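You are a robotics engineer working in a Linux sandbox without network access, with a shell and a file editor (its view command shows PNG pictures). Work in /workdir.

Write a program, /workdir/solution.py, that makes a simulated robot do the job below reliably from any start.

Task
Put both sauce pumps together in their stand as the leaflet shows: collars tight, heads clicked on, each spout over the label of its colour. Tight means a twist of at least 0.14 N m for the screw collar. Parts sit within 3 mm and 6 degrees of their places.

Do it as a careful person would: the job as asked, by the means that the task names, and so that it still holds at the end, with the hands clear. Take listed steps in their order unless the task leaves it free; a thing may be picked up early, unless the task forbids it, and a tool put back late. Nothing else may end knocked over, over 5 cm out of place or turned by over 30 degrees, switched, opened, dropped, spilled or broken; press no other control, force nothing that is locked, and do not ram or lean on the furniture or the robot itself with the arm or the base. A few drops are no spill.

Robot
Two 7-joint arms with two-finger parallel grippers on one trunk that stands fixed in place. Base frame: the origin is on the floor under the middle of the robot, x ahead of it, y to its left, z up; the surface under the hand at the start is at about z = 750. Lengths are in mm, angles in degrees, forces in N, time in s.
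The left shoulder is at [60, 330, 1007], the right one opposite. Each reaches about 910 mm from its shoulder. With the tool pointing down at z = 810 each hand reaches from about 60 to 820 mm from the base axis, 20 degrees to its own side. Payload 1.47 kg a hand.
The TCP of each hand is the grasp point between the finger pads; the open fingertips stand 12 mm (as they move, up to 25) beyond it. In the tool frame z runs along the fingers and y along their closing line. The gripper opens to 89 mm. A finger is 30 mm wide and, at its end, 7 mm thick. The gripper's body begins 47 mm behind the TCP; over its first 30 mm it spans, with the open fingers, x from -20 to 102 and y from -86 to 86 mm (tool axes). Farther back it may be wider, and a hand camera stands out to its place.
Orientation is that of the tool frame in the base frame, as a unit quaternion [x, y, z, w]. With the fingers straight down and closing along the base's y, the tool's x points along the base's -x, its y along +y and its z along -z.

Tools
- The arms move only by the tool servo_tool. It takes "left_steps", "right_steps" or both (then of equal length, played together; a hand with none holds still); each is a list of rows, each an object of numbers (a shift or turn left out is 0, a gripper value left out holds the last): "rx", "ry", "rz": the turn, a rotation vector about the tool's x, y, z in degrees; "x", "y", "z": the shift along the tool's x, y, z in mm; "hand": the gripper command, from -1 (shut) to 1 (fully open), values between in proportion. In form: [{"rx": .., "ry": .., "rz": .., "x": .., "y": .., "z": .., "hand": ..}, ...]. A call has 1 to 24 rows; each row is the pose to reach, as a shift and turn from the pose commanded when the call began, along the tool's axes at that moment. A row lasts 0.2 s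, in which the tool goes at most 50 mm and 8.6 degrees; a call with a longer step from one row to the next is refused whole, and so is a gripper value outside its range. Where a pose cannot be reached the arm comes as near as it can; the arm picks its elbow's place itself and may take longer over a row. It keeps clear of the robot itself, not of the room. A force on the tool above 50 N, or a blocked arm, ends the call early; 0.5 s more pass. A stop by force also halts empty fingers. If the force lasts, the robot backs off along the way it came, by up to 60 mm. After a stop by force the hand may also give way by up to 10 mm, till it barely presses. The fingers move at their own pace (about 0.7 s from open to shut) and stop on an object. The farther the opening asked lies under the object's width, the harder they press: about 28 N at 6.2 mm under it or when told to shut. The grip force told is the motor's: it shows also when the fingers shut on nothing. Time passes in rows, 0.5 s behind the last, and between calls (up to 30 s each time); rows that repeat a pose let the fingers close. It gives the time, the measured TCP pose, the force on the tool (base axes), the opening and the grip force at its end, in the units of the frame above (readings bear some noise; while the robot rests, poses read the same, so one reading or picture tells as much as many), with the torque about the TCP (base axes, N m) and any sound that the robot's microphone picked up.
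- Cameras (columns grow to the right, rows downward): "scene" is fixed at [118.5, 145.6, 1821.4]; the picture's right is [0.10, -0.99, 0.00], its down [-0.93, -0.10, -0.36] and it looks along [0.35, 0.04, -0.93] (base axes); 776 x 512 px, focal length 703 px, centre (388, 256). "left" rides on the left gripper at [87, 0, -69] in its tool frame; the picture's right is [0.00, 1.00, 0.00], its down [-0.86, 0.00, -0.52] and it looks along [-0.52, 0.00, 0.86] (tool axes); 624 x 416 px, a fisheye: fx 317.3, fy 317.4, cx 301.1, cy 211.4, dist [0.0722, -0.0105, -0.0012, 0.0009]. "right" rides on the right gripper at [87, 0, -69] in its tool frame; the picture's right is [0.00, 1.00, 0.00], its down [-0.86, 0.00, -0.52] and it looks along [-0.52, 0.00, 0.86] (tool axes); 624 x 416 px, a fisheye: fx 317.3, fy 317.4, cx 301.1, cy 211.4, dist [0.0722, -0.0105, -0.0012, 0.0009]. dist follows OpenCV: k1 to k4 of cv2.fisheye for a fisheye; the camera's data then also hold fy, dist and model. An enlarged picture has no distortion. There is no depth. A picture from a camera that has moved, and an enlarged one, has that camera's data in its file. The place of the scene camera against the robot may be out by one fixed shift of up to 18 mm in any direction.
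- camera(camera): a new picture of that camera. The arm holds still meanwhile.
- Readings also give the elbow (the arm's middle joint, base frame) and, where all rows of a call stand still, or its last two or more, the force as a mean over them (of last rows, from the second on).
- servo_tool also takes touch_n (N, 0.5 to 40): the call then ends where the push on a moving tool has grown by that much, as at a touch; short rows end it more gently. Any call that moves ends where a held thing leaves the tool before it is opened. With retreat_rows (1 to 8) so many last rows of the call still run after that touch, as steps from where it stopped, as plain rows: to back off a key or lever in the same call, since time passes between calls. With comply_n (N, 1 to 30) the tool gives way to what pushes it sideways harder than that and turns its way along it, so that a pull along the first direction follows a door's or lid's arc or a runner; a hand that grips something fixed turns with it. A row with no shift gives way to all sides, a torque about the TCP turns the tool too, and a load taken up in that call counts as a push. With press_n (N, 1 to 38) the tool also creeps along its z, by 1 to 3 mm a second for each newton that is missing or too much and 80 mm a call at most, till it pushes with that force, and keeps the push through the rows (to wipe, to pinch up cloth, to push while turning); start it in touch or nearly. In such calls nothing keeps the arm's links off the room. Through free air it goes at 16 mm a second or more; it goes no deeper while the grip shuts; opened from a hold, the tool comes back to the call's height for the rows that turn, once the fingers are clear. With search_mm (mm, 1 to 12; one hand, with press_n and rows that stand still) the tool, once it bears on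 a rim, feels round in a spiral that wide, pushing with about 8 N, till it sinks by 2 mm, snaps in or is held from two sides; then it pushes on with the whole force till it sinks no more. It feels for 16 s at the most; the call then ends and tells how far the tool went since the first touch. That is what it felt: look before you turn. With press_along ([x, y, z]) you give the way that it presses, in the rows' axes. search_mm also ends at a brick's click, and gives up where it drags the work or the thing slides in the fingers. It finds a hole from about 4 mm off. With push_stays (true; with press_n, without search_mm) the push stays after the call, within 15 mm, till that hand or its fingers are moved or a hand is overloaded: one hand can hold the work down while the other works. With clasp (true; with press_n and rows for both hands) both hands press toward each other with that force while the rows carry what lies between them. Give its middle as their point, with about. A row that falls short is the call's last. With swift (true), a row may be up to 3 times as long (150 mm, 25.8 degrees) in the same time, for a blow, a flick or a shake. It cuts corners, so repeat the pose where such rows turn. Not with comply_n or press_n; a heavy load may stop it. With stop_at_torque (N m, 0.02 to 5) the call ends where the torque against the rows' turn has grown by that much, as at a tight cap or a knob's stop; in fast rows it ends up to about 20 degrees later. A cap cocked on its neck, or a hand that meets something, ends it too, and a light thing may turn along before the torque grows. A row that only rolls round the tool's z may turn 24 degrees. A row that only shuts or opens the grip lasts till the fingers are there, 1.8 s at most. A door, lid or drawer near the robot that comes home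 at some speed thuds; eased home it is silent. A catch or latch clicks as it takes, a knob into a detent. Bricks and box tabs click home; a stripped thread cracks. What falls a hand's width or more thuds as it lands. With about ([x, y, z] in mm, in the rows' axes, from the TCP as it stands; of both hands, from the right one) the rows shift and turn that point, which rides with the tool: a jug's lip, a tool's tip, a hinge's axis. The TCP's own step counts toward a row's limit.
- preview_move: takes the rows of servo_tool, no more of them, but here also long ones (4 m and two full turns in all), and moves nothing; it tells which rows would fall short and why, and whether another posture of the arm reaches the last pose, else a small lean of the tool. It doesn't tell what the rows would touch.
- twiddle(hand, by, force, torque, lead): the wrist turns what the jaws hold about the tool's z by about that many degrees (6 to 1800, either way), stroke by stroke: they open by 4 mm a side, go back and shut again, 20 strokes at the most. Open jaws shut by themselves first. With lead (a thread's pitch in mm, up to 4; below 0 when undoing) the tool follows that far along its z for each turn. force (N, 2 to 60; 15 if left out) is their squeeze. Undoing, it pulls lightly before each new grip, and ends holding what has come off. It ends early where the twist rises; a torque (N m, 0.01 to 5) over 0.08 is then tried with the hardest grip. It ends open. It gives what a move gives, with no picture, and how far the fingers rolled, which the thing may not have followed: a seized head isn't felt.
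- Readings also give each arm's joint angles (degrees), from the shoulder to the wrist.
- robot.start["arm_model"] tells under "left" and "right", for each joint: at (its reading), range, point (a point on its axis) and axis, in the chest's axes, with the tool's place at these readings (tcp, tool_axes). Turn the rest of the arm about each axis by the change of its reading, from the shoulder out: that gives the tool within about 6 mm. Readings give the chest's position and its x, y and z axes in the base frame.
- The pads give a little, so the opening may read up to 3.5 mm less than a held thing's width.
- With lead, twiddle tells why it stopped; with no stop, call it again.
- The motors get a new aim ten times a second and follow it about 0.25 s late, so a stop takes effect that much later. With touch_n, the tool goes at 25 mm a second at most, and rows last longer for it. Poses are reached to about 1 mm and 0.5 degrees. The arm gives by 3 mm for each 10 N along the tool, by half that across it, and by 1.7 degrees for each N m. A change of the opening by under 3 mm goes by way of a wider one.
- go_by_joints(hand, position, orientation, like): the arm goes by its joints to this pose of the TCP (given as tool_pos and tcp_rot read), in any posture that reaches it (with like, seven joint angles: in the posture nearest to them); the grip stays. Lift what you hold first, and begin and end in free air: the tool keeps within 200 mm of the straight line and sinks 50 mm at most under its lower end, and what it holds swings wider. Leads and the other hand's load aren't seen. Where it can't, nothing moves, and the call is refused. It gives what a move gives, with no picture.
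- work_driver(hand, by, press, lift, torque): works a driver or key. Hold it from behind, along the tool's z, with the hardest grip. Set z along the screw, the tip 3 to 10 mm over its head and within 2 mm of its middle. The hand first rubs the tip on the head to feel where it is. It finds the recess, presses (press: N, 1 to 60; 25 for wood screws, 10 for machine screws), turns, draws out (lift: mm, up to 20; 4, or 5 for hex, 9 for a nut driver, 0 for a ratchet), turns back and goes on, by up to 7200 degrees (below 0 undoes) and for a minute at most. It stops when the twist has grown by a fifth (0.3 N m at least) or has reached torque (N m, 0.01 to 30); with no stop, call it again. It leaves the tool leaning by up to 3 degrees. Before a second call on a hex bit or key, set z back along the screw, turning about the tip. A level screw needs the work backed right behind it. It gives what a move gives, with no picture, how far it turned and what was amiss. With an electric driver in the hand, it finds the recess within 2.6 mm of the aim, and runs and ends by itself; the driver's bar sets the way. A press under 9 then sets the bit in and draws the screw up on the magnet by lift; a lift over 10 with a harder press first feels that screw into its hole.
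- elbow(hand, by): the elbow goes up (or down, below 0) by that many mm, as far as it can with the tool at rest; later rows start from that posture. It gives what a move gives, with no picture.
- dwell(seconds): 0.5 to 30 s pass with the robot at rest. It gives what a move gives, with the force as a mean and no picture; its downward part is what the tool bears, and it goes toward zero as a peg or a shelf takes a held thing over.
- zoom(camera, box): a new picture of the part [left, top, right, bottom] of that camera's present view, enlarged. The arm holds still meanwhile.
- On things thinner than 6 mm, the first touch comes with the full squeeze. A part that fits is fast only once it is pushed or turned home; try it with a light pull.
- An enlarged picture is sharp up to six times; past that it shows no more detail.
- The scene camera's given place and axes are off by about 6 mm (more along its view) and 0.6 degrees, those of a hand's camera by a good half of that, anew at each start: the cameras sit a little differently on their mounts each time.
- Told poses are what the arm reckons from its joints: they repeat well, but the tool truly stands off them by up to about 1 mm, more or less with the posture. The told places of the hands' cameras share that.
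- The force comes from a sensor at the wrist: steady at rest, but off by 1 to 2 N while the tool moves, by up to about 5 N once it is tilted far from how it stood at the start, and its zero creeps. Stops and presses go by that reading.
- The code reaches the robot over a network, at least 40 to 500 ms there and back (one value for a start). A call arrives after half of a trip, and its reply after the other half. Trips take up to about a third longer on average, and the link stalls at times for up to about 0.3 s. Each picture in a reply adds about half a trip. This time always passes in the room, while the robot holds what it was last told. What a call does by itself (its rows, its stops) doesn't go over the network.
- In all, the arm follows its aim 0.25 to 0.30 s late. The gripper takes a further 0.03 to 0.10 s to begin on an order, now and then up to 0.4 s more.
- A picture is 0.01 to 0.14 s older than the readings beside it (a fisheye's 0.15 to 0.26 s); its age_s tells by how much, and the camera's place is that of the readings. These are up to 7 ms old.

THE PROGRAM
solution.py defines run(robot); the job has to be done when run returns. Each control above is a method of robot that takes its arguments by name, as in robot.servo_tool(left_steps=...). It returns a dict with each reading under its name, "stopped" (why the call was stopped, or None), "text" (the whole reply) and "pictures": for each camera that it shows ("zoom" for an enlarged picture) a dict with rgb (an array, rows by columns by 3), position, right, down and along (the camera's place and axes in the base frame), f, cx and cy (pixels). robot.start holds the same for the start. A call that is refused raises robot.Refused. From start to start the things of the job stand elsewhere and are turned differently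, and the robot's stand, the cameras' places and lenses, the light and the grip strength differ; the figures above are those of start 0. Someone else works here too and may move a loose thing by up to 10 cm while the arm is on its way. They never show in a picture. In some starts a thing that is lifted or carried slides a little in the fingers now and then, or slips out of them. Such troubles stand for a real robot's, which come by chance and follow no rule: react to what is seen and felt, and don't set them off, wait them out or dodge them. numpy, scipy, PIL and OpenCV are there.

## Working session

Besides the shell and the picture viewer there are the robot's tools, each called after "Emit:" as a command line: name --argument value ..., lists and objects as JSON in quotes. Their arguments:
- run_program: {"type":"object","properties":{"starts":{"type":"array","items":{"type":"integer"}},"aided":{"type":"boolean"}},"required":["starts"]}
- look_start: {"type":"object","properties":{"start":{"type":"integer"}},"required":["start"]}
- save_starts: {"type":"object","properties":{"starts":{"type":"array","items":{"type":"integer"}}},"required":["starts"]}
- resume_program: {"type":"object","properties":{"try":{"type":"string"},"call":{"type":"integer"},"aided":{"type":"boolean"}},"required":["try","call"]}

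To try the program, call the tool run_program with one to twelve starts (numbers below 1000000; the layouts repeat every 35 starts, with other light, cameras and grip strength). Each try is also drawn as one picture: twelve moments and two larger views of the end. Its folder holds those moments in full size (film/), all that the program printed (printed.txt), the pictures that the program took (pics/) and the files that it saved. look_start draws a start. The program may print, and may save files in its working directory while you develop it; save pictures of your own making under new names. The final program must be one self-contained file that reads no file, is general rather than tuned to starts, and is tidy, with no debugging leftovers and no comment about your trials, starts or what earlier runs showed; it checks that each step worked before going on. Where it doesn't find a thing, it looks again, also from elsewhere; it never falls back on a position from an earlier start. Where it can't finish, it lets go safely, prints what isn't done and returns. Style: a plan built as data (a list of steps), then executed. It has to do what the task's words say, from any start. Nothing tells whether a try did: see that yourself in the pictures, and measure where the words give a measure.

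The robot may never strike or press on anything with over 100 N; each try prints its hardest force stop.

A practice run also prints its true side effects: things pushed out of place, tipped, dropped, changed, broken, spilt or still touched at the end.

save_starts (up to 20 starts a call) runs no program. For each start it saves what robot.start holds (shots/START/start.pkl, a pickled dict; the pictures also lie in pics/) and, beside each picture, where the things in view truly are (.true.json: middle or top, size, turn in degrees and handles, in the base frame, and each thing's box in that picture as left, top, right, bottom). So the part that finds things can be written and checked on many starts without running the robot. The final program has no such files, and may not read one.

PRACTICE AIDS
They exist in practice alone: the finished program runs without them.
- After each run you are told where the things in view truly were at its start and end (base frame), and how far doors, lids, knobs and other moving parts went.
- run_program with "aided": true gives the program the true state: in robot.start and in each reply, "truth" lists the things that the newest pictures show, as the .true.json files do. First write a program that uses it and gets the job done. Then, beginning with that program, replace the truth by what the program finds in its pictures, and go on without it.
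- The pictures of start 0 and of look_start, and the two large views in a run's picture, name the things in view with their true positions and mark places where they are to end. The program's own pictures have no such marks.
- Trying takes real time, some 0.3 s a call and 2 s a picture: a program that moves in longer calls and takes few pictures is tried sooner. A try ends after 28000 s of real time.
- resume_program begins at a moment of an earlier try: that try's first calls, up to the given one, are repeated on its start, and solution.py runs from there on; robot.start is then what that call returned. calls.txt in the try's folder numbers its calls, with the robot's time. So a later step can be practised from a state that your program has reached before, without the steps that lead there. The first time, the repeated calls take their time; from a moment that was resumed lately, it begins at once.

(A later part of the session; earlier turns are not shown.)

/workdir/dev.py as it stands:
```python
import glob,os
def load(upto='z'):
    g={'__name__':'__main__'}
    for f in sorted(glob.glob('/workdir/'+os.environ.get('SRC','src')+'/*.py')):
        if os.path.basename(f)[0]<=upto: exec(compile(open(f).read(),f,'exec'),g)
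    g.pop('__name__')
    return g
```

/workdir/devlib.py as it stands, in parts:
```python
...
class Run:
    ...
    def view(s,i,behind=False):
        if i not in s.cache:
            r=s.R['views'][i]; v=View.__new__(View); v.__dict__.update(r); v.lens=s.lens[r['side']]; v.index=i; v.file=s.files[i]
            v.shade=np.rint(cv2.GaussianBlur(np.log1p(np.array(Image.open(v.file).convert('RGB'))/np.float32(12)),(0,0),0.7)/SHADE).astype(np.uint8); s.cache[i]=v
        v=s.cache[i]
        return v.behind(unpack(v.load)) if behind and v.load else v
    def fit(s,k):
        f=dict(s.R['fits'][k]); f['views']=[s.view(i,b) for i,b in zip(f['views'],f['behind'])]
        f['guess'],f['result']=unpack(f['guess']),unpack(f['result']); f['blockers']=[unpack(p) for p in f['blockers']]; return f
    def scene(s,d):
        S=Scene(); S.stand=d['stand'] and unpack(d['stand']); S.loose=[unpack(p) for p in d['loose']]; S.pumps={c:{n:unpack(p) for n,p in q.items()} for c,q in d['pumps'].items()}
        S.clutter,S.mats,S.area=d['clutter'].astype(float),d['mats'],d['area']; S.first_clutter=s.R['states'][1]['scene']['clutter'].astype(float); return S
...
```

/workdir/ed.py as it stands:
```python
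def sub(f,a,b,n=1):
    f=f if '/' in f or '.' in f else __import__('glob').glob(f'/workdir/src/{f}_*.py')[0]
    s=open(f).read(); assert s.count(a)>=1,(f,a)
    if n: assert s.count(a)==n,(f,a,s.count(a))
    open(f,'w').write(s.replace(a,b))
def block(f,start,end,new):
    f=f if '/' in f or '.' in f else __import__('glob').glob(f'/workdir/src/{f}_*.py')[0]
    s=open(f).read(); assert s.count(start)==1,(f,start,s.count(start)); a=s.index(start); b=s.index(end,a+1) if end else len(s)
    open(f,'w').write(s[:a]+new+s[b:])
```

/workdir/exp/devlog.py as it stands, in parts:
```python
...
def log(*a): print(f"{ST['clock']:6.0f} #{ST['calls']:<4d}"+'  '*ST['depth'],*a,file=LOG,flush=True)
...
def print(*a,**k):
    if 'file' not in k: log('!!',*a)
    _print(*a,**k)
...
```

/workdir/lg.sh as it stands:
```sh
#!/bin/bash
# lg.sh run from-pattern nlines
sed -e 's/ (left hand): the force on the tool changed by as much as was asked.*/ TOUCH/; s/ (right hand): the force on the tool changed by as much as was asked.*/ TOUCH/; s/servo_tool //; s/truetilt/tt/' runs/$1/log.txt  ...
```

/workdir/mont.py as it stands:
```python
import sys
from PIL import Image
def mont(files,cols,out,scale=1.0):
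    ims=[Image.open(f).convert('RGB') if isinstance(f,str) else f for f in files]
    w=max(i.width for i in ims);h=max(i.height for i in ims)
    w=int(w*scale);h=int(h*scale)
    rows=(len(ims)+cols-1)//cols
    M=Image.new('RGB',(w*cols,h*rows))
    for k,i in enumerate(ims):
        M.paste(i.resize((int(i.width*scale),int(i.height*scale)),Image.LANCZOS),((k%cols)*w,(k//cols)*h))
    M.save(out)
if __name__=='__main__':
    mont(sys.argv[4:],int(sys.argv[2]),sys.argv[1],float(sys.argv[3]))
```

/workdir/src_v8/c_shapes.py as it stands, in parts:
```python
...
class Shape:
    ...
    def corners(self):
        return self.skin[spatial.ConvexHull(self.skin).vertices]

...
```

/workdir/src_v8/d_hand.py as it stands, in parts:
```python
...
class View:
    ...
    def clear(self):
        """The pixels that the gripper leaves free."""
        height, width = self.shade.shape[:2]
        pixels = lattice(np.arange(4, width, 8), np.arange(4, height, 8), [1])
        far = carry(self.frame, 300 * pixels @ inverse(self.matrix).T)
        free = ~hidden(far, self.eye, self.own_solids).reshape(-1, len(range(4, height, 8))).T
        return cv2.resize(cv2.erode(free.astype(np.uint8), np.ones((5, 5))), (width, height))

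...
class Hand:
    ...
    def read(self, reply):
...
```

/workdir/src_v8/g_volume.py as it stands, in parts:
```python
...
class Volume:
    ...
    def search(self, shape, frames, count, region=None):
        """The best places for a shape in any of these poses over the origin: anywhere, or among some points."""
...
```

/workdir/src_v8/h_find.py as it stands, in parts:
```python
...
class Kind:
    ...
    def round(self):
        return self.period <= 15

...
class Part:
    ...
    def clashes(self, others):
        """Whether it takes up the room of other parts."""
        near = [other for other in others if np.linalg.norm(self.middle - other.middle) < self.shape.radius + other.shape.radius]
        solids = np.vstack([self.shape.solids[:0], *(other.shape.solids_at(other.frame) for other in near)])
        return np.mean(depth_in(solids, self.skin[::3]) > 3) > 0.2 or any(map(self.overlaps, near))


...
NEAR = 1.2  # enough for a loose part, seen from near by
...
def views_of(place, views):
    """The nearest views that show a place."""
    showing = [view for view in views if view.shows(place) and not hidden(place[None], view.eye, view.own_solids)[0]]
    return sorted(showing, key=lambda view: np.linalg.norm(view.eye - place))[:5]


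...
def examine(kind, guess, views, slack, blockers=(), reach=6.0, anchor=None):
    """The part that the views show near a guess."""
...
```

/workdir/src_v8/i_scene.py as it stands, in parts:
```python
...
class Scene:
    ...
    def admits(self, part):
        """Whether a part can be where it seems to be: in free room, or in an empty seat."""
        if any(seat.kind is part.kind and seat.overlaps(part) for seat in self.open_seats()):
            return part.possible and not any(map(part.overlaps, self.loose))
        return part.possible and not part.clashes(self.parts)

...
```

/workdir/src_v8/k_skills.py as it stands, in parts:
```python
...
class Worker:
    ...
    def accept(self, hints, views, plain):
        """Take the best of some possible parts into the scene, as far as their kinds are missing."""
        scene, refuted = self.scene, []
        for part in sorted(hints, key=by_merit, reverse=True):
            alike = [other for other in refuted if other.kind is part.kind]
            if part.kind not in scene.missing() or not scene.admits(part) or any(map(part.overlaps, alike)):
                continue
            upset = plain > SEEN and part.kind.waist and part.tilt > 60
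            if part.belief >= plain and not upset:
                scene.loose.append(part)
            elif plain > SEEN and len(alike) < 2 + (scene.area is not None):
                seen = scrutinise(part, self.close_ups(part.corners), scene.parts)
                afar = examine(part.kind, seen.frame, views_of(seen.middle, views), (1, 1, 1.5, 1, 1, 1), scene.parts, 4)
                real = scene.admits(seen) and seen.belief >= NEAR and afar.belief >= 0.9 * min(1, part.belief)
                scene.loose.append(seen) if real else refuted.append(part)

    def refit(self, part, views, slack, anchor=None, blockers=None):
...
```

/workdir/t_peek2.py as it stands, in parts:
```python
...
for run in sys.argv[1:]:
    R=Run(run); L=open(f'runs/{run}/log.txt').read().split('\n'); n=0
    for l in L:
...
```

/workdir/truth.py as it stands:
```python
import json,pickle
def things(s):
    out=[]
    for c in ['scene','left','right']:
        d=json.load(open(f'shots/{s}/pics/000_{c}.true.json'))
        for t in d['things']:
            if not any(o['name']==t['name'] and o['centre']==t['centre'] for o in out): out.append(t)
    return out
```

```bash
cd /workdir && sed -n 150,316p src/h_find.py; cat devlib.py | head -70
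```

```text
    @property
    def middle(self):
        return carry(self.frame, self.shape.middle)

    @property
    def skin(self):
        return carry(self.frame, self.shape.skin)

    @property
    def corners(self):
        return carry(self.frame, self.shape.corners)

    @property
    def tilt(self):
        return min(angle((self.frame @ turn)[:3, 2], Z) for turn in LEVEL + self.kind.reversals)

    @property
    def merit(self):
        """The belief, in favour of standing upright."""
        return self.belief * (1.15 if self.tilt < 3 else 1)

    @property
    def possible(self):
        return self.belief >= POSSIBLE and self.corners[:, 2].min() > TABLE - 6

    def accounts_for(self, points):
        """Which points of a cloud lie in it, on it or just over it, as heights are less sure than places."""
        planes = self.shape.hull @ inverse(self.frame)
        own = np.linalg.norm(points - self.middle, axis=1) < self.shape.radius + 24
        outside = points[own] @ planes[:, :3].T + planes[:, 3]
        own[own] = np.any([(outside - rise * planes[:, 2]).max(axis=1) < margin
                           for rise, margin in ((0, 7), (10, 3), (20, 3))], axis=0)
        return own

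    def overlaps(self, other):
        distance = np.linalg.norm(self.middle - other.middle)
        if distance > self.shape.radius + other.shape.radius:
            return False
        small, large = sorted((self.skin, other.skin), key=len)
        return (self.kind is other.kind and distance < 11) or np.mean(spatial.KDTree(large).query(small)[0] < 4) > 0.4

    def clashes(self, others):
        """Whether it takes up the room of other parts."""
        near = [other for other in others if np.linalg.norm(self.middle - other.middle) < self.shape.radius + other.shape.radius]
        solids = np.vstack([self.shape.solids[:0], *(other.shape.solids_at(other.frame) for other in near)])
        return np.mean(depth_in(solids, self.skin[::3]) > 3) > 0.2 or any(map(self.overlaps, near))


@dataclass(eq=False)
class Load(Part):
    """A part in the fingers; its frame is given in the tool's."""

    grasp: np.ndarray = None  # the tool's pose in the part's frame, as planned
    width: float = 0.0
    origin: np.ndarray = None  # the pose that it was taken from


by_merit = operator.attrgetter("merit")
POSSIBLE = 0.55  # the belief from which a find is worth a closer look
SEEN = 1.0  # enough for a part that is known to be there
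NEAR = 1.2  # enough for a loose part, seen from near by
PROMISING = 1.35  # enough for a closer look before the search goes on
PLAIN = 1.6  # enough for a loose part, seen from afar
CERTAIN = 1.8  # no other pose needs to be tried
ROUGH = (2, 2, 4, 5, 5, 5)  # how far a first guess may be out


def views_of(place, views):
    """The nearest views that show a place."""
    showing = [view for view in views if view.shows(place) and not hidden(place[None], view.eye, view.own_solids)[0]]
    return sorted(showing, key=lambda view: np.linalg.norm(view.eye - place))[:5]


def belief_in(kind, frame, views, blockers=()):
    """How well the views' edges and colours bear out a part in this pose."""
    try:
        score = Profiles(kind.shape, frame, views, blockers, 4.0).score()
    except Trouble:
        return 0.0
    return score / kind.clear * min(1, colour_share(kind.shape, frame, views, blockers) / 0.55)


def examine(kind, guess, views, slack, blockers=(), reach=6.0, anchor=None):
    """The part that the views show near a guess."""
    if kind.name == "ball":
        slack = (*slack[:3], 1e-3, 1e-3, 1e-3)
    with contextlib.suppress(Trouble):
        guess = fit(kind.shape, guess, views, slack, blockers, reach, anchor)
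    return Part(kind, guess, belief_in(kind, guess, views, blockers))


def openness(frame, views, blockers):
    """The evidence that a jar's top end is the open one: there the rim is lighter than what lies within it."""
    rims = [np.vstack([lattice((-x, x), np.linspace(-36, 36, 9), [88]), lattice(np.linspace(-16, 16, 5), (-y, y), [88])])
            for x, y in ((24.8, 44.8), (20, 40))]
    rims, total = carry(frame, rims), 0.0
    for view in views:
        facing = frame[:3, 2] @ unit(view.eye - carry(frame, 88 * Z))
        solids = np.vstack([view.own_solids, in_the_way(blockers, view.eye, KINDS["jar"].shape, frame)])
        seen = view.shows(rims[0]) & ~hidden(rims[0] + frame[:3, 2], view.eye, solids)
        if facing > 0.38 and seen.mean() > 0.6:
            rim, within = view.shades(rims[:, seen]).mean(axis=2)
            total += facing * np.clip(np.median(rim - within) - 0.14, -0.14, 0.14)
    return total


def right_way_up(part, views, blockers):
    """The part, or its upside-down double where the views speak for that."""
    kind = part.kind
    if not kind.waist or part.belief < SEEN:
        return part
    turned = part.frame @ shift(z=kind.waist) @ spin(X, 180) @ shift(z=-kind.waist)
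    double = examine(kind, turned, views, (1.5, 1.5, 2, 2, 2, 2), blockers, 5)
    if kind.name == "jar":
        return double if openness(double.frame, views, blockers) > openness(part.frame, views, blockers) + 0.04 else part
    return double if double.belief > 1.09 * part.belief else part


def identify(kind, guess, views, blockers=()):
    """As `examine`, from a rough guess, and with the look-alike poses tried too."""
    first = examine(kind, guess, views, ROUGH, blockers)
    guess = first.frame if first.belief > 1.2 else guess
    rivals = [examine(kind, guess @ twin, views, ROUGH, blockers) for twin in kind.twins]
    best = max([first] + rivals, key=by_merit)
    if best.tilt > 3 and abs(best.frame[2, 2]) > 0.9:
        standing = shift(*best.middle) @ spin(Z, yaw_of(best.frame)) @ shift(*-kind.shape.middle)
        best = max(best, examine(kind, standing, views, (2, 2, 4, 0.5, 0.5, 5), blockers), key=by_merit)
    return right_way_up(best, views, blockers)


def scrutinise(part, views, blockers):
    """As `identify`, and with the part swayed about either end where that leaves doubt."""
    kind, best = part.kind, identify(part.kind, part.frame, views, blockers)
    if best.belief >= CERTAIN or best.belief < 0.25 or kind.name == "ball":
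        return best
    length = kind.shape.corners[:, 2].max()
    step = math.degrees(min(0.3, 7 / kind.shape.radius))
    leans = [spin(axis, tilt) for tilt in np.arange(step, 50, step) for axis in circle(round(6 * tilt / step))]
    ends = [best.frame @ shift(z=z) for z in (0.1 * length, 0.9 * length)]
    swayed = [(end @ lean @ inverse(end) @ best.frame, end) for end in ends for lean in leans]
    rivals = [examine(kind, frame, views, (2, 2, 3, step / 2, step / 2, 4), blockers, 10, end)
              for frame, end in swayed if colour_share(kind.shape, frame, views, blockers) > 0.4]
    rivals = [rival for rival in rivals if not rival.clashes(blockers)]
    return max(best, identify(kind, max([best] + rivals, key=by_merit).frame, views, blockers), key=by_merit)


def leads(volume, views, kind, rests, known, level, region):
    """Poses that suit the volume's edges and the colours, the best first, each with the views that show it."""
    for frame in volume.search(kind.shape, kind.guesses(rests, level), 24, region):
        guess = Part(kind, frame)
        near = views_of(guess.middle, views)
        if len(near) > 1 and not guess.clashes(known):
            if any(colour_share(kind.shape, frame @ twin, near) > 0.25 for twin in LEVEL + kind.twins[:1]):
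                yield frame, near


def candidates(volume, views, kind, groups, count, known, level=GROUND, region=None):
    """The likeliest places of `count` parts of a kind, resting in one of these ways, beside the known parts."""
    found, plain = [], []
    for rests in groups:
        for rank, (frame, near) in enumerate(leads(volume, views, kind, rests, known, level, region)):
            if rank >= count + (2 if len(plain) >= count or len(groups) > 4 else 8):
                break
            found.append(identify(kind, frame, near, known))
            if found[-1].belief >= PLAIN and not any(map(found[-1].overlaps, plain)):
                plain.append(found[-1])
    return found
import dev,pickle,time,sys,os,json
globals().update(dev.load())
from PIL import Image,ImageDraw
from mont import mont
np.set_printoptions(precision=2,suppress=True,linewidth=200)
def loadviews(run,name='views.pkl'):
    R=pickle.load(open(f'runs/{run}/{name}','rb'))
    st=pickle.load(open('shots/0/start.pkl','rb'))
    lens={s:Lens(st['pictures'][s]) for s in ('left','right')}
    out=[]
    for r in R:
        v=View.__new__(View); v.__dict__.update(r); v.lens=lens[r['side']]; out.append(v)
    return out,lens
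def overlay(view,items,text='',crop=None,size=500,gain=1.0):
    k=2
    im=cv2.resize(np.clip(255*(np.array(Image.open(view.file).convert("RGB"))/255.)**(1/gain),0,255).astype('u1'),None,fx=k,fy=k,interpolation=cv2.INTER_CUBIC); allp=[]
    for shape,frame,col in items:
        hubs,pl,ways,n=outline_from(shape,frame,view.eye,view.own_solids)
        if not len(pl): continue
        px=(view.project(pl)[0]+.5)*k-.5; allp.append(px)
    if crop and allp:
        P=np.vstack(allp); c=(P.min(0)+P.max(0))/2; h=np.ptp(P,axis=0).max()/2*crop
    else: c=np.array([624.,624]); h=624
    s=size/(2*h); M=np.array([[s,0,size/2-s*c[0]],[0,s,size/2-s*c[1]]])
    im=cv2.warpAffine(cv2.GaussianBlur(im,(0,0),max(.1,.4/s)),M,(size,size))
    for px,(_,_,col) in zip(allp,items):
        for p in px@M[:,:2].T+M[:,2]: cv2.circle(im,(int(p[0]*8),int(p[1]*8)),8,col,-1,cv2.LINE_AA,3)
    im=Image.fromarray(im); ImageDraw.Draw(im).text((4,4),text,fill=(255,255,0),font_size=15); return im
from truth import things
NAMES={'pump stand':'stand','sauce jar':'jar','jar lid':'lid','pump barrel':'barrel','valve ball':'ball','pump spring':'spring','pump plunger':'plunger','screw collar':'collar','red pump head':'red head','green pump head':'green head'}
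def dataset(run):
    V,lens=loadviews(run); V=[v for v in V if v.tag=='survey']
    f=f'runs/{run}/off.pkl'
    if not os.path.exists(f):
        t0=time.time(); ok=calibrate(V); print('calib',ok,time.time()-t0,[(l.offset[:3,3],turn_of(l.offset)) for l in lens.values()])
        pickle.dump({s:l.offset for s,l in lens.items()},open(f,'wb'))
    for s,o in pickle.load(open(f,'rb')).items(): lens[s].offset=o
    T=things(int(run.split('start')[1])%35)
    if os.path.exists(f'runs/{run}/truth.pkl'):
        for t in pickle.load(open(f'runs/{run}/truth.pkl','rb')):
            if not any(o['name']==t['name'] and np.linalg.norm(np.subtract(o['centre'],t['centre']))<8 for o in T): T.append(t)
    return V,[dict(t,name=NAMES[t['name']]) for t in T if t['name'] in NAMES],T
import glob
class Run:
    def __init__(s,name):
        s.name=name; s.R=pickle.load(open(f'runs/{name}/rec.pkl','rb')); s.lens={k:Lens(d) for k,d in s.R['lens'].items()}
        for k,o in s.R['offsets'].items(): s.lens[k].offset=o
        for k,o in s.R.get('gains',{}).items(): s.lens[k].gains=o
        s.files=sorted(glob.glob(f'runs/{name}/pics/*_zoom.png'),key=lambda f:int(os.path.basename(f).split('_')[0])); s.cache={}
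    def view(s,i,behind=False):
        if i not in s.cache:
            r=s.R['views'][i]; v=View.__new__(View); v.__dict__.update(r); v.lens=s.lens[r['side']]; v.index=i; v.file=s.files[i]
            v.shade=np.rint(cv2.GaussianBlur(np.log1p(np.array(Image.open(v.file).convert('RGB'))/np.float32(12)),(0,0),0.7)/SHADE).astype(np.uint8); s.cache[i]=v
        v=s.cache[i]
        return v.behind(unpack(v.load)) if behind and v.load else v
    def fit(s,k):
        f=dict(s.R['fits'][k]); f['views']=[s.view(i,b) for i,b in zip(f['views'],f['behind'])]
        f['guess'],f['result']=unpack(f['guess']),unpack(f['result']); f['blockers']=[unpack(p) for p in f['blockers']]; return f
    def scene(s,d):
        S=Scene(); S.stand=d['stand'] and unpack(d['stand']); S.loose=[unpack(p) for p in d['loose']]; S.pumps={c:{n:unpack(p) for n,p in q.items()} for c,q in d['pumps'].items()}
        S.clutter,S.mats,S.area=d['clutter'].astype(float),d['mats'],d['area']; S.first_clutter=s.R['states'][1]['scene']['clutter'].astype(float); return S
def unpack(p): return Part(KINDS[p[0]],p[1],p[2])
def sheet(ims,cols=4,out='v/a.png'):
    w,h=ims[0].size; W=Image.new('RGB',(w*min(cols,len(ims)),h*((len(ims)+cols-1)//cols)))
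    for i,im in enumerate(ims): W.paste(im,(w*(i%cols),h*(i//cols)))
    W.save(out)
```

```bash
cd /workdir && python3 - <<'E'
import re,glob,numpy as np,collections
T=collections.defaultdict(list);F=collections.defaultdict(list)
for f in sorted(glob.glob('runs/02[0-8]_*/log.txt')):
    for l in open(f):
        m=re.search(r'closer (.*?) b=([\d.]+)>([\d.]+) at \[(.*?)\] tilt (\d+) err \[(.*?)\]',l)
        if m:
            e=np.linalg.norm(np.array(m[6].split(),float))
            (T if e<5 else F)[m[1]].append((float(m[3]),f.split('/')[1],round(e),m[2]))
for k in set(T)|set(F):
    print(k,'true n',len(T[k]),'min',sorted(T[k])[:3]); print('   false n',len(F[k]),sorted(F[k])[::-1][:7])
E
```

```text
ball true n 15 min [(1.94, '020_start49', 1, '1.59'), (2.11, '022_start95', 2, '1.31'), (2.28, '022_start96', 1, '2.05')]
   false n 2 [(0.35, '021_start13', 472, '0.97'), (0.32, '021_start13', 469, '0.86')]
spring true n 70 min [(1.87, '020_start36', 5, '1.34'), (1.87, '020_start42', 5, '1.44'), (1.95, '021_start19', 2, '1.78')]
   false n 36 [(4.35, '021_start27', 39, '1.33'), (2.23, '028_start125', 7, '1.08'), (2.09, '022_start93', 8, '1.55'), (2.04, '022_start84', 325, '0.96'), (1.95, '021_start45', 6, '1.51'), (1.94, '022_start84', 288, '0.93'), (1.92, '021_start27', 6, '1.68')]
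lid true n 16 min [(1.53, '021_start22', 1, '1.58'), (1.94, '021_start19', 2, '1.54'), (2.02, '028_start113', 1, '1.37')]
   false n 16 [(3.81, '021_start22', 91, '2.82'), (3.81, '021_start22', 88, '0.80'), (3.26, '021_start22', 49, '1.52'), (2.99, '021_start47', 85, '1.19'), (2.64, '021_start22', 40, '2.31'), (2.57, '021_start22', 72, '1.27'), (2.56, '021_start47', 54, '2.31')]
red head true n 5 min [(2.49, '022_start93', 1, '2.12'), (2.62, '027_start96', 2, '2.52'), (3.09, '022_start91', 2, '1.50')]
   false n 1 [(1.14, '027_start96', 6, '1.39')]
plunger true n 43 min [(0.0, '020_start45', 1, '1.39'), (0.0, '020_start45', 2, '1.39'), (0.0, '020_start45', 2, '1.40')]
   false n 13 [(1.51, '020_start45', 332, '0.60'), (1.2, '020_start45', 338, '0.58'), (1.1, '020_start45', 336, '0.57'), (0.99, '028_start107', 373, '0.63'), (0.93, '020_start45', 315, '0.57'), (0.92, '020_start45', 143, '0.59'), (0.87, '020_start45', 144, '0.56')]
jar true n 44 min [(0.0, '020_start47', 1, '1.80'), (0.18, '020_start47', 5, '2.10'), (0.19, '020_start47', 1, '1.99')]
   false n 98 [(2.14, '028_start125', 285, '1.07'), (2.05, '021_start17', 248, '0.71'), (1.63, '020_start47', 853, '1.48'), (1.54, '020_start47', 826, '1.14'), (1.52, '020_start47', 515, '0.94'), (1.48, '020_start45', 449, '0.89'), (1.47, '020_start47', 852, '0.98')]
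barrel true n 41 min [(1.31, '028_start107', 2, '1.43'), (1.53, '020_start49', 2, '1.06'), (1.64, '021_start19', 1, '2.09')]
   false n 24 [(3.08, '021_start33', 182, '1.56'), (2.92, '021_start33', 158, '1.83'), (2.04, '021_start45', 18, '1.81'), (1.8, '021_start45', 132, '1.89'), (1.53, '028_start107', 9, '1.43'), (1.49, '021_start45', 151, '0.64'), (1.48, '020_start49', 58, '2.16')]
collar true n 9 min [(1.44, '021_start45', 3, '2.04'), (1.76, '020_start49', 1, '1.55'), (1.95, '022_start70', 0, '1.54')]
   false n 67 [(2.3, '021_start45', 444, '1.47'), (2.03, '021_start45', 634, '1.55'), (1.82, '021_start45', 445, '2.04'), (1.8, '021_start45', 531, '1.07'), (1.75, '021_start45', 72, '1.03'), (1.67, '021_start45', 5, '1.98'), (1.59, '021_start45', 467, '0.96')]
```

```bash
cd /workdir && export OMP_NUM_THREADS=1 OPENBLAS_NUM_THREADS=1 PYTHONPATH=.:$PYTHONPATH && cat > t_afar.py <<'E'
from devlib import *
import re
def rows(run):
    R=Run(run); lines=open(f'runs/{run}/log.txt').read().split('\n'); pend=[]
    for l in lines:
        m=re.search(r'fit(\d+) v\d+ closer (.*?) b=([\d.]+)>([\d.]+) at \[(.*?)\] tilt (\d+) ?(?:err \[(.*?)\])?',l)
        if m: pend.append(m)
        s=re.search(r'scene(\d+) ',l)
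        if s:
            sc=R.R['scenes'][int(s[1])]
            for m in pend:
                if float(m[4])<1.2: continue
                V=[R.view(i) for i in sc['views']]
                f=R.fit(int(m[1])); seen=f['result']
                afar=examine(seen.kind,seen.frame,views_of(seen.middle,V),(1,1,1.5,1,1,1),f['blockers'],4)
                e=np.linalg.norm(np.array(m[7].split(),float)) if m[7] else -1
                yield run,m[1],seen.kind.name,f['guess'].belief,seen.belief,afar.belief,seen.clashes(f['blockers']),seen.possible,e,np.linalg.norm(seen.middle-f['guess'].middle),seen.tilt,seen.corners[:,2].min()
            pend=[]; R.cache.clear()
for run in sys.argv[1:]:
    for r in rows(run.replace('runs/','')): print('%s fit%s %s hint %.2f near %.2f afar %.2f clash %d poss %d err %.0f moved %.0f tilt %.0f low %.0f'%r, 'OK' if r[5]>=.9*min(1,r[3]) and not r[6] and r[7] else 'REJ',flush=True)
E
(python3 t_afar.py runs/028_* > /tmp/a28.txt &  python3 t_afar.py runs/022_* runs/021_* > /tmp/a22.txt; wait); cat /tmp/a28.txt /tmp/a22.txt | awk '{e=0; for(i=1;i<=NF;i++) if($i=="err") e=$(i+1); if((e<6 && $NF=="REJ")||(e>=6)) print}'; cat /tmp/a28.txt /tmp/a22.txt | wc -l
```

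```text
028_start107 fit39 barrel hint 1.43 near 1.53 afar 0.71 clash 0 poss 0 err 9 moved 9 tilt 81 low 735 REJ
028_start114 fit5 spring hint 0.67 near 3.86 afar 0.47 clash 0 poss 1 err 1 moved 1 tilt 90 low 749 REJ
028_start114 fit6 spring hint 0.70 near 3.82 afar 0.55 clash 0 poss 1 err 1 moved 6 tilt 87 low 749 REJ
028_start114 fit76 spring hint 1.05 near 1.89 afar 0.27 clash 1 poss 1 err 46 moved 11 tilt 18 low 787 REJ
028_start114 fit79 spring hint 0.80 near 4.59 afar 0.50 clash 0 poss 1 err 1 moved 2 tilt 88 low 749 REJ
028_start114 fit83 spring hint 0.81 near 3.74 afar 0.72 clash 0 poss 1 err 0 moved 2 tilt 89 low 749 REJ
028_start114 fit85 spring hint 0.74 near 1.68 afar 0.51 clash 0 poss 1 err 47 moved 4 tilt 83 low 787 REJ
028_start125 fit3 jar hint 1.07 near 2.14 afar 1.07 clash 1 poss 1 err 285 moved 1 tilt 94 low 746 REJ
028_start125 fit7 spring hint 1.08 near 2.23 afar 0.93 clash 0 poss 1 err 7 moved 5 tilt 0 low 752 OK
028_start132 fit3 spring hint 0.68 near 3.90 afar 0.58 clash 0 poss 1 err 1 moved 2 tilt 90 low 750 REJ
022_start84 fit81 spring hint 0.89 near 1.27 afar 0.47 clash 0 poss 1 err 293 moved 3 tilt 45 low 761 REJ
022_start84 fit83 spring hint 5.49 near 1.55 afar 0.00 clash 0 poss 1 err 99 moved 15 tilt 27 low 790 REJ
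022_start84 fit84 spring hint 1.38 near 1.34 afar 0.13 clash 0 poss 1 err 59 moved 9 tilt 79 low 785 REJ
022_start84 fit85 spring hint 0.98 near 1.59 afar 0.02 clash 0 poss 0 err 272 moved 19 tilt 23 low 742 REJ
022_start84 fit87 spring hint 0.93 near 1.94 afar 0.26 clash 0 poss 1 err 288 moved 8 tilt 11 low 753 REJ
022_start84 fit89 spring hint 1.17 near 3.46 afar 0.66 clash 0 poss 1 err 3 moved 6 tilt 90 low 750 REJ
022_start84 fit90 spring hint 1.14 near 1.40 afar 0.17 clash 0 poss 1 err 512 moved 13 tilt 22 low 755 REJ
022_start84 fit91 spring hint 0.96 near 2.04 afar 0.32 clash 0 poss 1 err 325 moved 11 tilt 10 low 745 REJ
022_start84 fit92 spring hint 1.00 near 1.31 afar 0.33 clash 1 poss 1 err 46 moved 18 tilt 24 low 787 REJ
022_start84 fit93 spring hint 1.00 near 3.59 afar 0.87 clash 0 poss 1 err 1 moved 1 tilt 90 low 750 REJ
022_start84 fit98 spring hint 0.99 near 3.80 afar 0.69 clash 0 poss 1 err 1 moved 1 tilt 90 low 750 REJ
022_start93 fit0 spring hint 1.55 near 2.09 afar 1.13 clash 0 poss 1 err 8 moved 9 tilt 1 low 751 OK
021_start17 fit16 jar hint 1.05 near 1.27 afar 0.91 clash 1 poss 1 err 20 moved 4 tilt 16 low 748 REJ
021_start17 fit18 jar hint 0.71 near 2.05 afar 0.07 clash 0 poss 0 err 248 moved 33 tilt 42 low 723 REJ
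021_start17 fit25 jar hint 0.85 near 1.33 afar 0.73 clash 1 poss 1 err 20 moved 5 tilt 16 low 747 REJ
021_start17 fit30 jar hint 1.13 near 1.34 afar 1.14 clash 0 poss 1 err 29 moved 0 tilt 89 low 796 OK
021_start22 fit39 lid hint 1.27 near 2.57 afar 0.02 clash 1 poss 1 err 72 moved 3 tilt 25 low 748 REJ
021_start22 fit40 lid hint 1.06 near 2.38 afar -1.39 clash 1 poss 1 err 42 moved 8 tilt 0 low 777 REJ
021_start22 fit44 lid hint 2.82 near 3.81 afar 2.16 clash 1 poss 1 err 91 moved 0 tilt 19 low 744 REJ
021_start22 fit45 lid hint 0.80 near 3.81 afar 0.07 clash 1 poss 0 err 88 moved 4 tilt 36 low 737 REJ
021_start22 fit48 lid hint 1.52 near 3.26 afar 2.02 clash 1 poss 1 err 49 moved 1 tilt 24 low 787 REJ
021_start22 fit49 lid hint 1.56 near 2.22 afar 1.05 clash 1 poss 1 err 50 moved 2 tilt 18 low 785 REJ
021_start22 fit50 lid hint 2.31 near 2.64 afar 1.02 clash 1 poss 1 err 40 moved 5 tilt 16 low 789 REJ
021_start27 fit3 spring hint 0.64 near 1.45 afar 0.36 clash 0 poss 1 err 212 moved 6 tilt 24 low 747 REJ
021_start27 fit67 spring hint 1.33 near 4.35 afar 2.64 clash 1 poss 1 err 39 moved 18 tilt 38 low 763 REJ
021_start27 fit77 spring hint 1.04 near 1.48 afar 0.14 clash 0 poss 1 err 387 moved 16 tilt 24 low 754 REJ
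021_start27 fit78 spring hint 0.99 near 1.77 afar 0.26 clash 0 poss 1 err 230 moved 8 tilt 35 low 763 REJ
021_start27 fit79 spring hint 1.68 near 1.92 afar 1.44 clash 0 poss 1 err 6 moved 8 tilt 0 low 792 OK
021_start28 fit8 spring hint 1.07 near 3.07 afar 0.85 clash 0 poss 1 err 1 moved 2 tilt 0 low 750 REJ
021_start28 fit55 barrel hint 1.92 near 2.90 afar 1.98 clash 1 poss 1 err 1 moved 1 tilt 1 low 766 REJ
021_start28 fit56 spring hint 1.00 near 2.83 afar 0.88 clash 0 poss 1 err 3 moved 7 tilt 0 low 753 REJ
021_start33 fit0 barrel hint 0.62 near 1.40 afar 0.20 clash 1 poss 0 err 428 moved 32 tilt 38 low 740 REJ
021_start33 fit2 barrel hint 0.61 near 3.04 afar 2.67 clash 1 poss 1 err 1 moved 25 tilt 0 low 751 REJ
021_start33 fit74 barrel hint 1.83 near 2.92 afar 0.59 clash 1 poss 1 err 158 moved 21 tilt 53 low 748 REJ
021_start33 fit75 barrel hint 1.56 near 3.08 afar 0.59 clash 1 poss 1 err 182 moved 19 tilt 154 low 747 REJ
021_start45 fit43 spring hint 1.51 near 1.95 afar 1.40 clash 0 poss 1 err 6 moved 4 tilt 1 low 752 OK
021_start45 fit51 barrel hint 0.81 near 1.40 afar 0.33 clash 1 poss 1 err 152 moved 35 tilt 43 low 770 REJ
021_start45 fit52 barrel hint 0.64 near 1.49 afar 0.44 clash 1 poss 1 err 151 moved 20 tilt 27 low 759 REJ
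021_start45 fit54 barrel hint 1.89 near 1.80 afar 0.57 clash 1 poss 1 err 132 moved 3 tilt 73 low 750 REJ
021_start45 fit55 collar hint 1.56 near 1.41 afar 0.46 clash 0 poss 1 err 594 moved 5 tilt 85 low 751 REJ
021_start45 fit56 collar hint 1.56 near 1.39 afar 0.52 clash 0 poss 1 err 604 moved 6 tilt 86 low 750 REJ
021_start45 fit57 collar hint 2.04 near 1.82 afar 0.70 clash 1 poss 1 err 445 moved 3 tilt 18 low 797 REJ
021_start45 fit58 collar hint 0.83 near 1.38 afar 0.00 clash 1 poss 1 err 523 moved 4 tilt 29 low 791 REJ
021_start45 fit59 barrel hint 0.89 near 1.21 afar 1.56 clash 1 poss 1 err 168 moved 13 tilt 178 low 784 REJ
021_start45 fit61 collar hint 0.75 near 1.41 afar 0.66 clash 1 poss 1 err 451 moved 9 tilt 116 low 843 REJ
021_start45 fit70 collar hint 1.47 near 2.30 afar 1.32 clash 1 poss 1 err 444 moved 6 tilt 35 low 784 REJ
021_start45 fit71 collar hint 0.80 near 1.35 afar 0.18 clash 1 poss 1 err 525 moved 3 tilt 28 low 793 REJ
021_start45 fit92 barrel hint 1.81 near 2.04 afar 1.66 clash 1 poss 1 err 18 moved 0 tilt 16 low 755 REJ
021_start45 fit95 collar hint 1.04 near 1.50 afar 0.05 clash 0 poss 1 err 554 moved 6 tilt 49 low 793 REJ
021_start45 fit99 collar hint 1.98 near 1.67 afar 1.06 clash 1 poss 1 err 5 moved 8 tilt 10 low 746 REJ
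021_start45 fit104 collar hint 1.07 near 1.80 afar 0.46 clash 1 poss 1 err 531 moved 1 tilt 163 low 793 REJ
021_start45 fit105 collar hint 0.96 near 1.59 afar 0.15 clash 0 poss 1 err 467 moved 5 tilt 66 low 847 REJ
021_start45 fit109 collar hint 2.04 near 1.44 afar 1.91 clash 1 poss 1 err 3 moved 5 tilt 15 low 747 REJ
021_start45 fit198 collar hint 1.55 near 2.03 afar 1.15 clash 0 poss 1 err 634 moved 3 tilt 82 low 755 OK
021_start45 fit204 collar hint 1.03 near 1.75 afar 0.78 clash 1 poss 1 err 72 moved 4 tilt 14 low 791 REJ
021_start45 fit205 collar hint 1.00 near 1.20 afar 0.30 clash 1 poss 1 err 122 moved 4 tilt 30 low 794 REJ
021_start45 fit206 collar hint 1.08 near 1.45 afar 0.23 clash 0 poss 1 err 84 moved 2 tilt 68 low 856 REJ
021_start45 fit210 collar hint 1.07 near 1.23 afar 0.75 clash 0 poss 1 err 329 moved 1 tilt 89 low 755 REJ
021_start45 fit212 collar hint 0.88 near 1.23 afar 0.62 clash 1 poss 1 err 121 moved 2 tilt 1 low 801 REJ
021_start45 fit213 collar hint 0.84 near 1.36 afar 0.92 clash 1 poss 1 err 65 moved 2 tilt 3 low 802 REJ
021_start45 fit215 collar hint 1.14 near 1.34 afar 0.49 clash 0 poss 1 err 85 moved 2 tilt 68 low 858 REJ
021_start47 fit30 lid hint 1.19 near 2.99 afar 0.00 clash 1 poss 0 err 85 moved 9 tilt 29 low 741 REJ
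021_start47 fit32 lid hint 2.15 near 2.18 afar 2.14 clash 1 poss 1 err 49 moved 2 tilt 3 low 790 REJ
021_start47 fit33 lid hint 2.31 near 2.56 afar 2.43 clash 1 poss 1 err 54 moved 1 tilt 1 low 787 REJ
241
```

```bash
cd /workdir && python3 - <<'E'
from ed import *
sub('k','''                real = scene.admits(seen) and seen.belief >= NEAR and afar.belief >= 0.9 * min(1, part.belief)
                scene.loose.append(seen) if real else refuted.append(part)
''','''                wire = part.kind.name == "spring" and seen.belief >= STRIKING
                borne_out = wire or (seen.belief >= NEAR and afar.belief >= 0.9 * min(1, part.belief))
                scene.loose.append(seen) if borne_out and scene.admits(seen) else refuted.append(part)
''')
sub('h','''ROUGH = (2, 2, 4''','''STRIKING = 2.6  # enough for a spring seen from near by alone, as its wire hardly shows from afar
ROUGH = (2, 2, 4''')
E
./lg.sh 028_start125 "scene0" 62
```

```text
 59 #34 scene0 10 views: gh:2.4 rh:2.2 plu:2.0 bal:2.0 col:2.0 bar:1.9 bal:1.8 spr:1.5 spr:1.4 col:1.1 missing {'jar': 2, 'lid': 2, 'barrel': 1, 'plunger': 1}
 154 #56 fit0 v16 closer plunger b=1.60>2.49 at [708.9 336.7 792.8] tilt 0 err [0.9 1.7 0.8] tt 0
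 164 #62 fit1 v18 closer spring b=1.12>2.28 at [444.1 256.3 791.8] tilt 0 err [1.1 1.3 2.8] tt 0
 174 #68 fit2 v20 closer spring b=1.05>2.41 at [481. 236.1 791. ] tilt 1 err [1. 2.1 2. ] tt 0
 194 #74 fit3 v22 closer jar b=1.07>2.14 at [355.4 444.3 775.8] tilt 94 err [ 97.4 -266.7 -26.2] tt 0
 210 #83 fit4 v24 closer jar b=0.83>1.04 at [777.9 410.2 792.5] tilt 73 err [ 519.9 -300.8 -9.5] tt 0
 239 #90 fit5 v26 closer jar b=0.77>0.93 at [556. 441.9 781.3] tilt 96 err [ 298. -269.1 -20.7] tt 0
 265 #96 fit6 v28 closer lid b=0.64>0.15 at [606. 557.3 795. ] tilt 90 err [431. -27.7 30. ] tt 7
 265 #96 scene1 15 views: rh:2.4 gh:2.3 bal:2.0 col:1.9 plu:1.9 bal:1.9 lid:2.2(t8) bar:1.8 col:1.8 bar:1.6 plu:2.5 spr:2.3 spr:2.4 jar:2.1(t94) missing {'jar': 1, 'lid': 1}
 348 #131 fit7 v39 closer spring b=1.08>2.23 at [444. 256.3 782.6] tilt 0 err [ 1. 1.3 -6.4] tt 0
 348 #131 scene2 24 views: rh:2.4 gh:2.3 bal:1.9 col:1.8 plu:1.9 bal:2.0 lid:1.9(t7) bar:1.9 col:1.8 bar:1.7 plu:1.5 spr:1.3 jar:1.1(t94) jar:2.2 lid:2.1 spr:2.2 missing {}
 348 #131 == fit the jar of the red pump
 348 #131 pick jar [257.4 712.3 800.9] t0 cost 1.4 left tilt 0 yaw -37 tip [ 0. -0. 64.] w52.0
 360 #135 fit8 v40 jar b=3.01 d=[ 0. 0.1 -0.1] r=[-0.2 -0.2 0.1] tilt 0.2 err [-0.6 1.4 -1.2] tt 0
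 365 #138 fit9 v41 jar b=2.78 d=[-0. -0. 0.1] r=[ 0. 0. -0.] tilt 0.2 err [-0.6 1.3 -1.1] tt 0
 372 #142 weigh [ 0.1 0.3 -0.5] 0.6 gap 52.2
 373 #143 gap 52.2 sq 27.9
 373 #143 insert jar red [344.8 428.8 758. ]
 383 #149 fit10 v42 held jar b=2.40 d=[0.7 0.6 0.4] r=[-0. -0.2 -0.2] tilt 0.0 err [ 1.6 0.4 -1.1] tt 0
 383 #149 fit11 v42 stand b=2.26 d=[ 0.2 -0.5 -0.4] r=[-0. 0.1 0.1] tilt 0.1 err [ 1.2 0.4 -0.4] tt 0
 388 #153 fit12 v43 held jar b=2.51 d=[-0. 0.2 -0.3] r=[-0.1 0. -0. ] tilt 0.1 err [ 0.9 0.4 -0.8] tt 0
 388 #153 fit13 v43 stand b=2.25 d=[ 0. 0.2 -0.7] r=[-0. 0. -0.1] tilt 0.1 err [ 1.2 0.6 -0.7] tt 0
 394 #155 . [345.2 427.1 843.9] F [-0.5 -0.3 0.7] gap 52.2 ['stopped in row 17 : TOUCH']
 394 #155 let_go foot [345.9 428.5 757.2]
 398 #159 fit14 v44 jar b=2.81 d=[-0.5 0.4 -0.4] r=[-0.2 0.3 0.1] tilt 0.1 err [ 1.2 0.7 -1.1] tt 0
 398 #159 install jar red misfit [ 0.3 -0.1 -1.1 0.1 0. 0.6]
 398 #159 == fit the jar of the green pump
 398 #159 !! While trying to fit the jar of the green pump: no jar is in sight that can be taken.
 490 #209 fit15 v59 closer jar b=1.71>1.73 at [ 20.3 730.2 802.1] tilt 1 err [-0.7 0.2 0.1] tt 0
 530 #215 fit16 v61 closer spring b=1.23>2.44 at [480.7 235.3 793. ] tilt 0 err [0.7 1.3 4. ] tt 0
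 530 #215 scene3 13 views: rh:2.3 gh:2.3 bal:2.1 col:2.0 plu:1.6 bal:1.9 lid:1.8(t8) bar:1.8 col:1.8 bar:1.7 plu:1.6 lid:2.1 spr:1.2 jar:1.7 spr:2.4 missing {}
 530 #215 pick jar [ 20.3 730.2 802.1] t1 cost 0.8 left tilt 1 yaw 86 tip [ 0. -0. 54.] w52.0
 536 #219 fit17 v62 jar b=3.09 d=[ 0.2 -0.8 -1. ] r=[-0.1 -0.4 -0.3] tilt 0.4 err [-0.5 -0.6 -0.8] tt 0
 541 #222 fit18 v63 jar b=1.86 d=[ 0.5 -0.2 0.2] r=[-0.2 -0.3 0.3] tilt 0.1 err [-0. -0.8 -0.6] tt 0
 548 #226 weigh [-0.3 -0.1 -0.7] 0.8 gap 52.5
 549 #227 gap 52.5 sq 27.2
 549 #227 insert jar green [399. 503. 758.]
 553 #229 . [245.1 662.4 919.4] F [ 1.5 -0.5 0.7] gap 0.0 ['stopped in row 14 : the held thing left the tool']
 553 #229 !! While trying to fit the jar of the green pump: the jar slipped out of the fingers.
 556 #231 look_round [245.1 662.4 919.4]
 588 #253 fit19 v70 closer jar b=1.56>1.69 at [188. 691.6 802.1] tilt 1 err [-1. 0.6 0.1] tt 0
 588 #253 scene4 5 views: rh:2.3 gh:2.3 bal:2.1 col:2.0 bal:1.9 bar:1.8 col:1.8 bar:1.7 plu:1.6 lid:2.1 spr:1.2 spr:2.4 plu:1.7 lid:1.8(t8) jar:1.7 missing {}
 588 #253 pick jar [188. 691.6 802.1] t1 cost 0.7 left tilt 1 yaw 32 tip [ 0. -0. 54.] w52.0
 610 #257 fit20 v71 jar b=2.90 d=[-0. -0.4 -1.1] r=[-0.1 -0.3 0.1] tilt 0.4 err [-1. 0.2 -1. ] tt 0
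 615 #260 fit21 v72 jar b=2.64 d=[ 0.2 -0.1 -0.1] r=[-0.1 -0. 0.1] tilt 0.3 err [-0.9 0.1 -1. ] tt 0
 623 #264 weigh [-0.1 0. -0.6] 0.6 gap 52.2
 624 #265 gap 52.2 sq 27.9
 624 #265 insert jar green [399. 503. 758.]
 630 #270 fit22 v73 held jar b=2.15 d=[-0.7 0.4 0.4] r=[0.2 0.1 0. ] tilt 0.4 err [-1. 1.2 -0.1] tt 0
 630 #270 fit23 v73 stand b=2.26 d=[-0.6 0.1 -0.1] r=[ 0. -0. -0.1] tilt 0.0 err [ 0.2 1.1 -0.1] tt 0
 636 #274 fit24 v74 held jar b=1.97 d=[-0. -0. -0.4] r=[-0. -0. 0.] tilt 0.2 err [-0.8 1.3 -0.6] tt 0
 636 #274 fit25 v74 stand b=2.14 d=[-0.1 -0.1 -0.2] r=[0.1 0.1 0. ] tilt 0.1 err [ 0.2 1. -0.2] tt 0
 643 #276 . [398.7 502.7 833.8] F [0.3 0.7 0.6] gap 52.2 ['stopped in row 17 : TOUCH']
 643 #276 let_go foot [397.3 502.9 757.6]
 646 #280 fit26 v75 jar b=2.62 d=[ 0.5 0.3 -0.6] r=[ 0.2 -0.3 0.4] tilt 0.0 err [-0.9 1.4 -1. ] tt 0
 646 #280 install jar green misfit [ 0.1 0.5 -1. -0. 0. 0.3]
 646 #280 == fit the lid of the red pump
 646 #280 pick lid [244. 900.8 759.4] t1 cost 0.5 left tilt 1 yaw -62 tip [-0. 0. 6.] w54.0
 657 #286 fit27 v76 lid b=3.12 d=[ 0.3 0.4 -0.6] r=[-0.1 -0.3 -0.1] tilt 0.5 err [-0.7 1.2 -0.2] tt 0
 662 #289 fit28 v77 lid b=3.33 d=[-0.1 0. -0.1] r=[ 0.1 -0.4 0. ] tilt 0.2 err [-0.8 1.2 -0.3] tt 0
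 669 #293 weigh [ 0.1 -0.1 -0.8] 0.8 gap 54.0
 670 #294 gap 54.0 sq 28.1
 670 #294 insert lid red [344.3 429.1 840. ]
```

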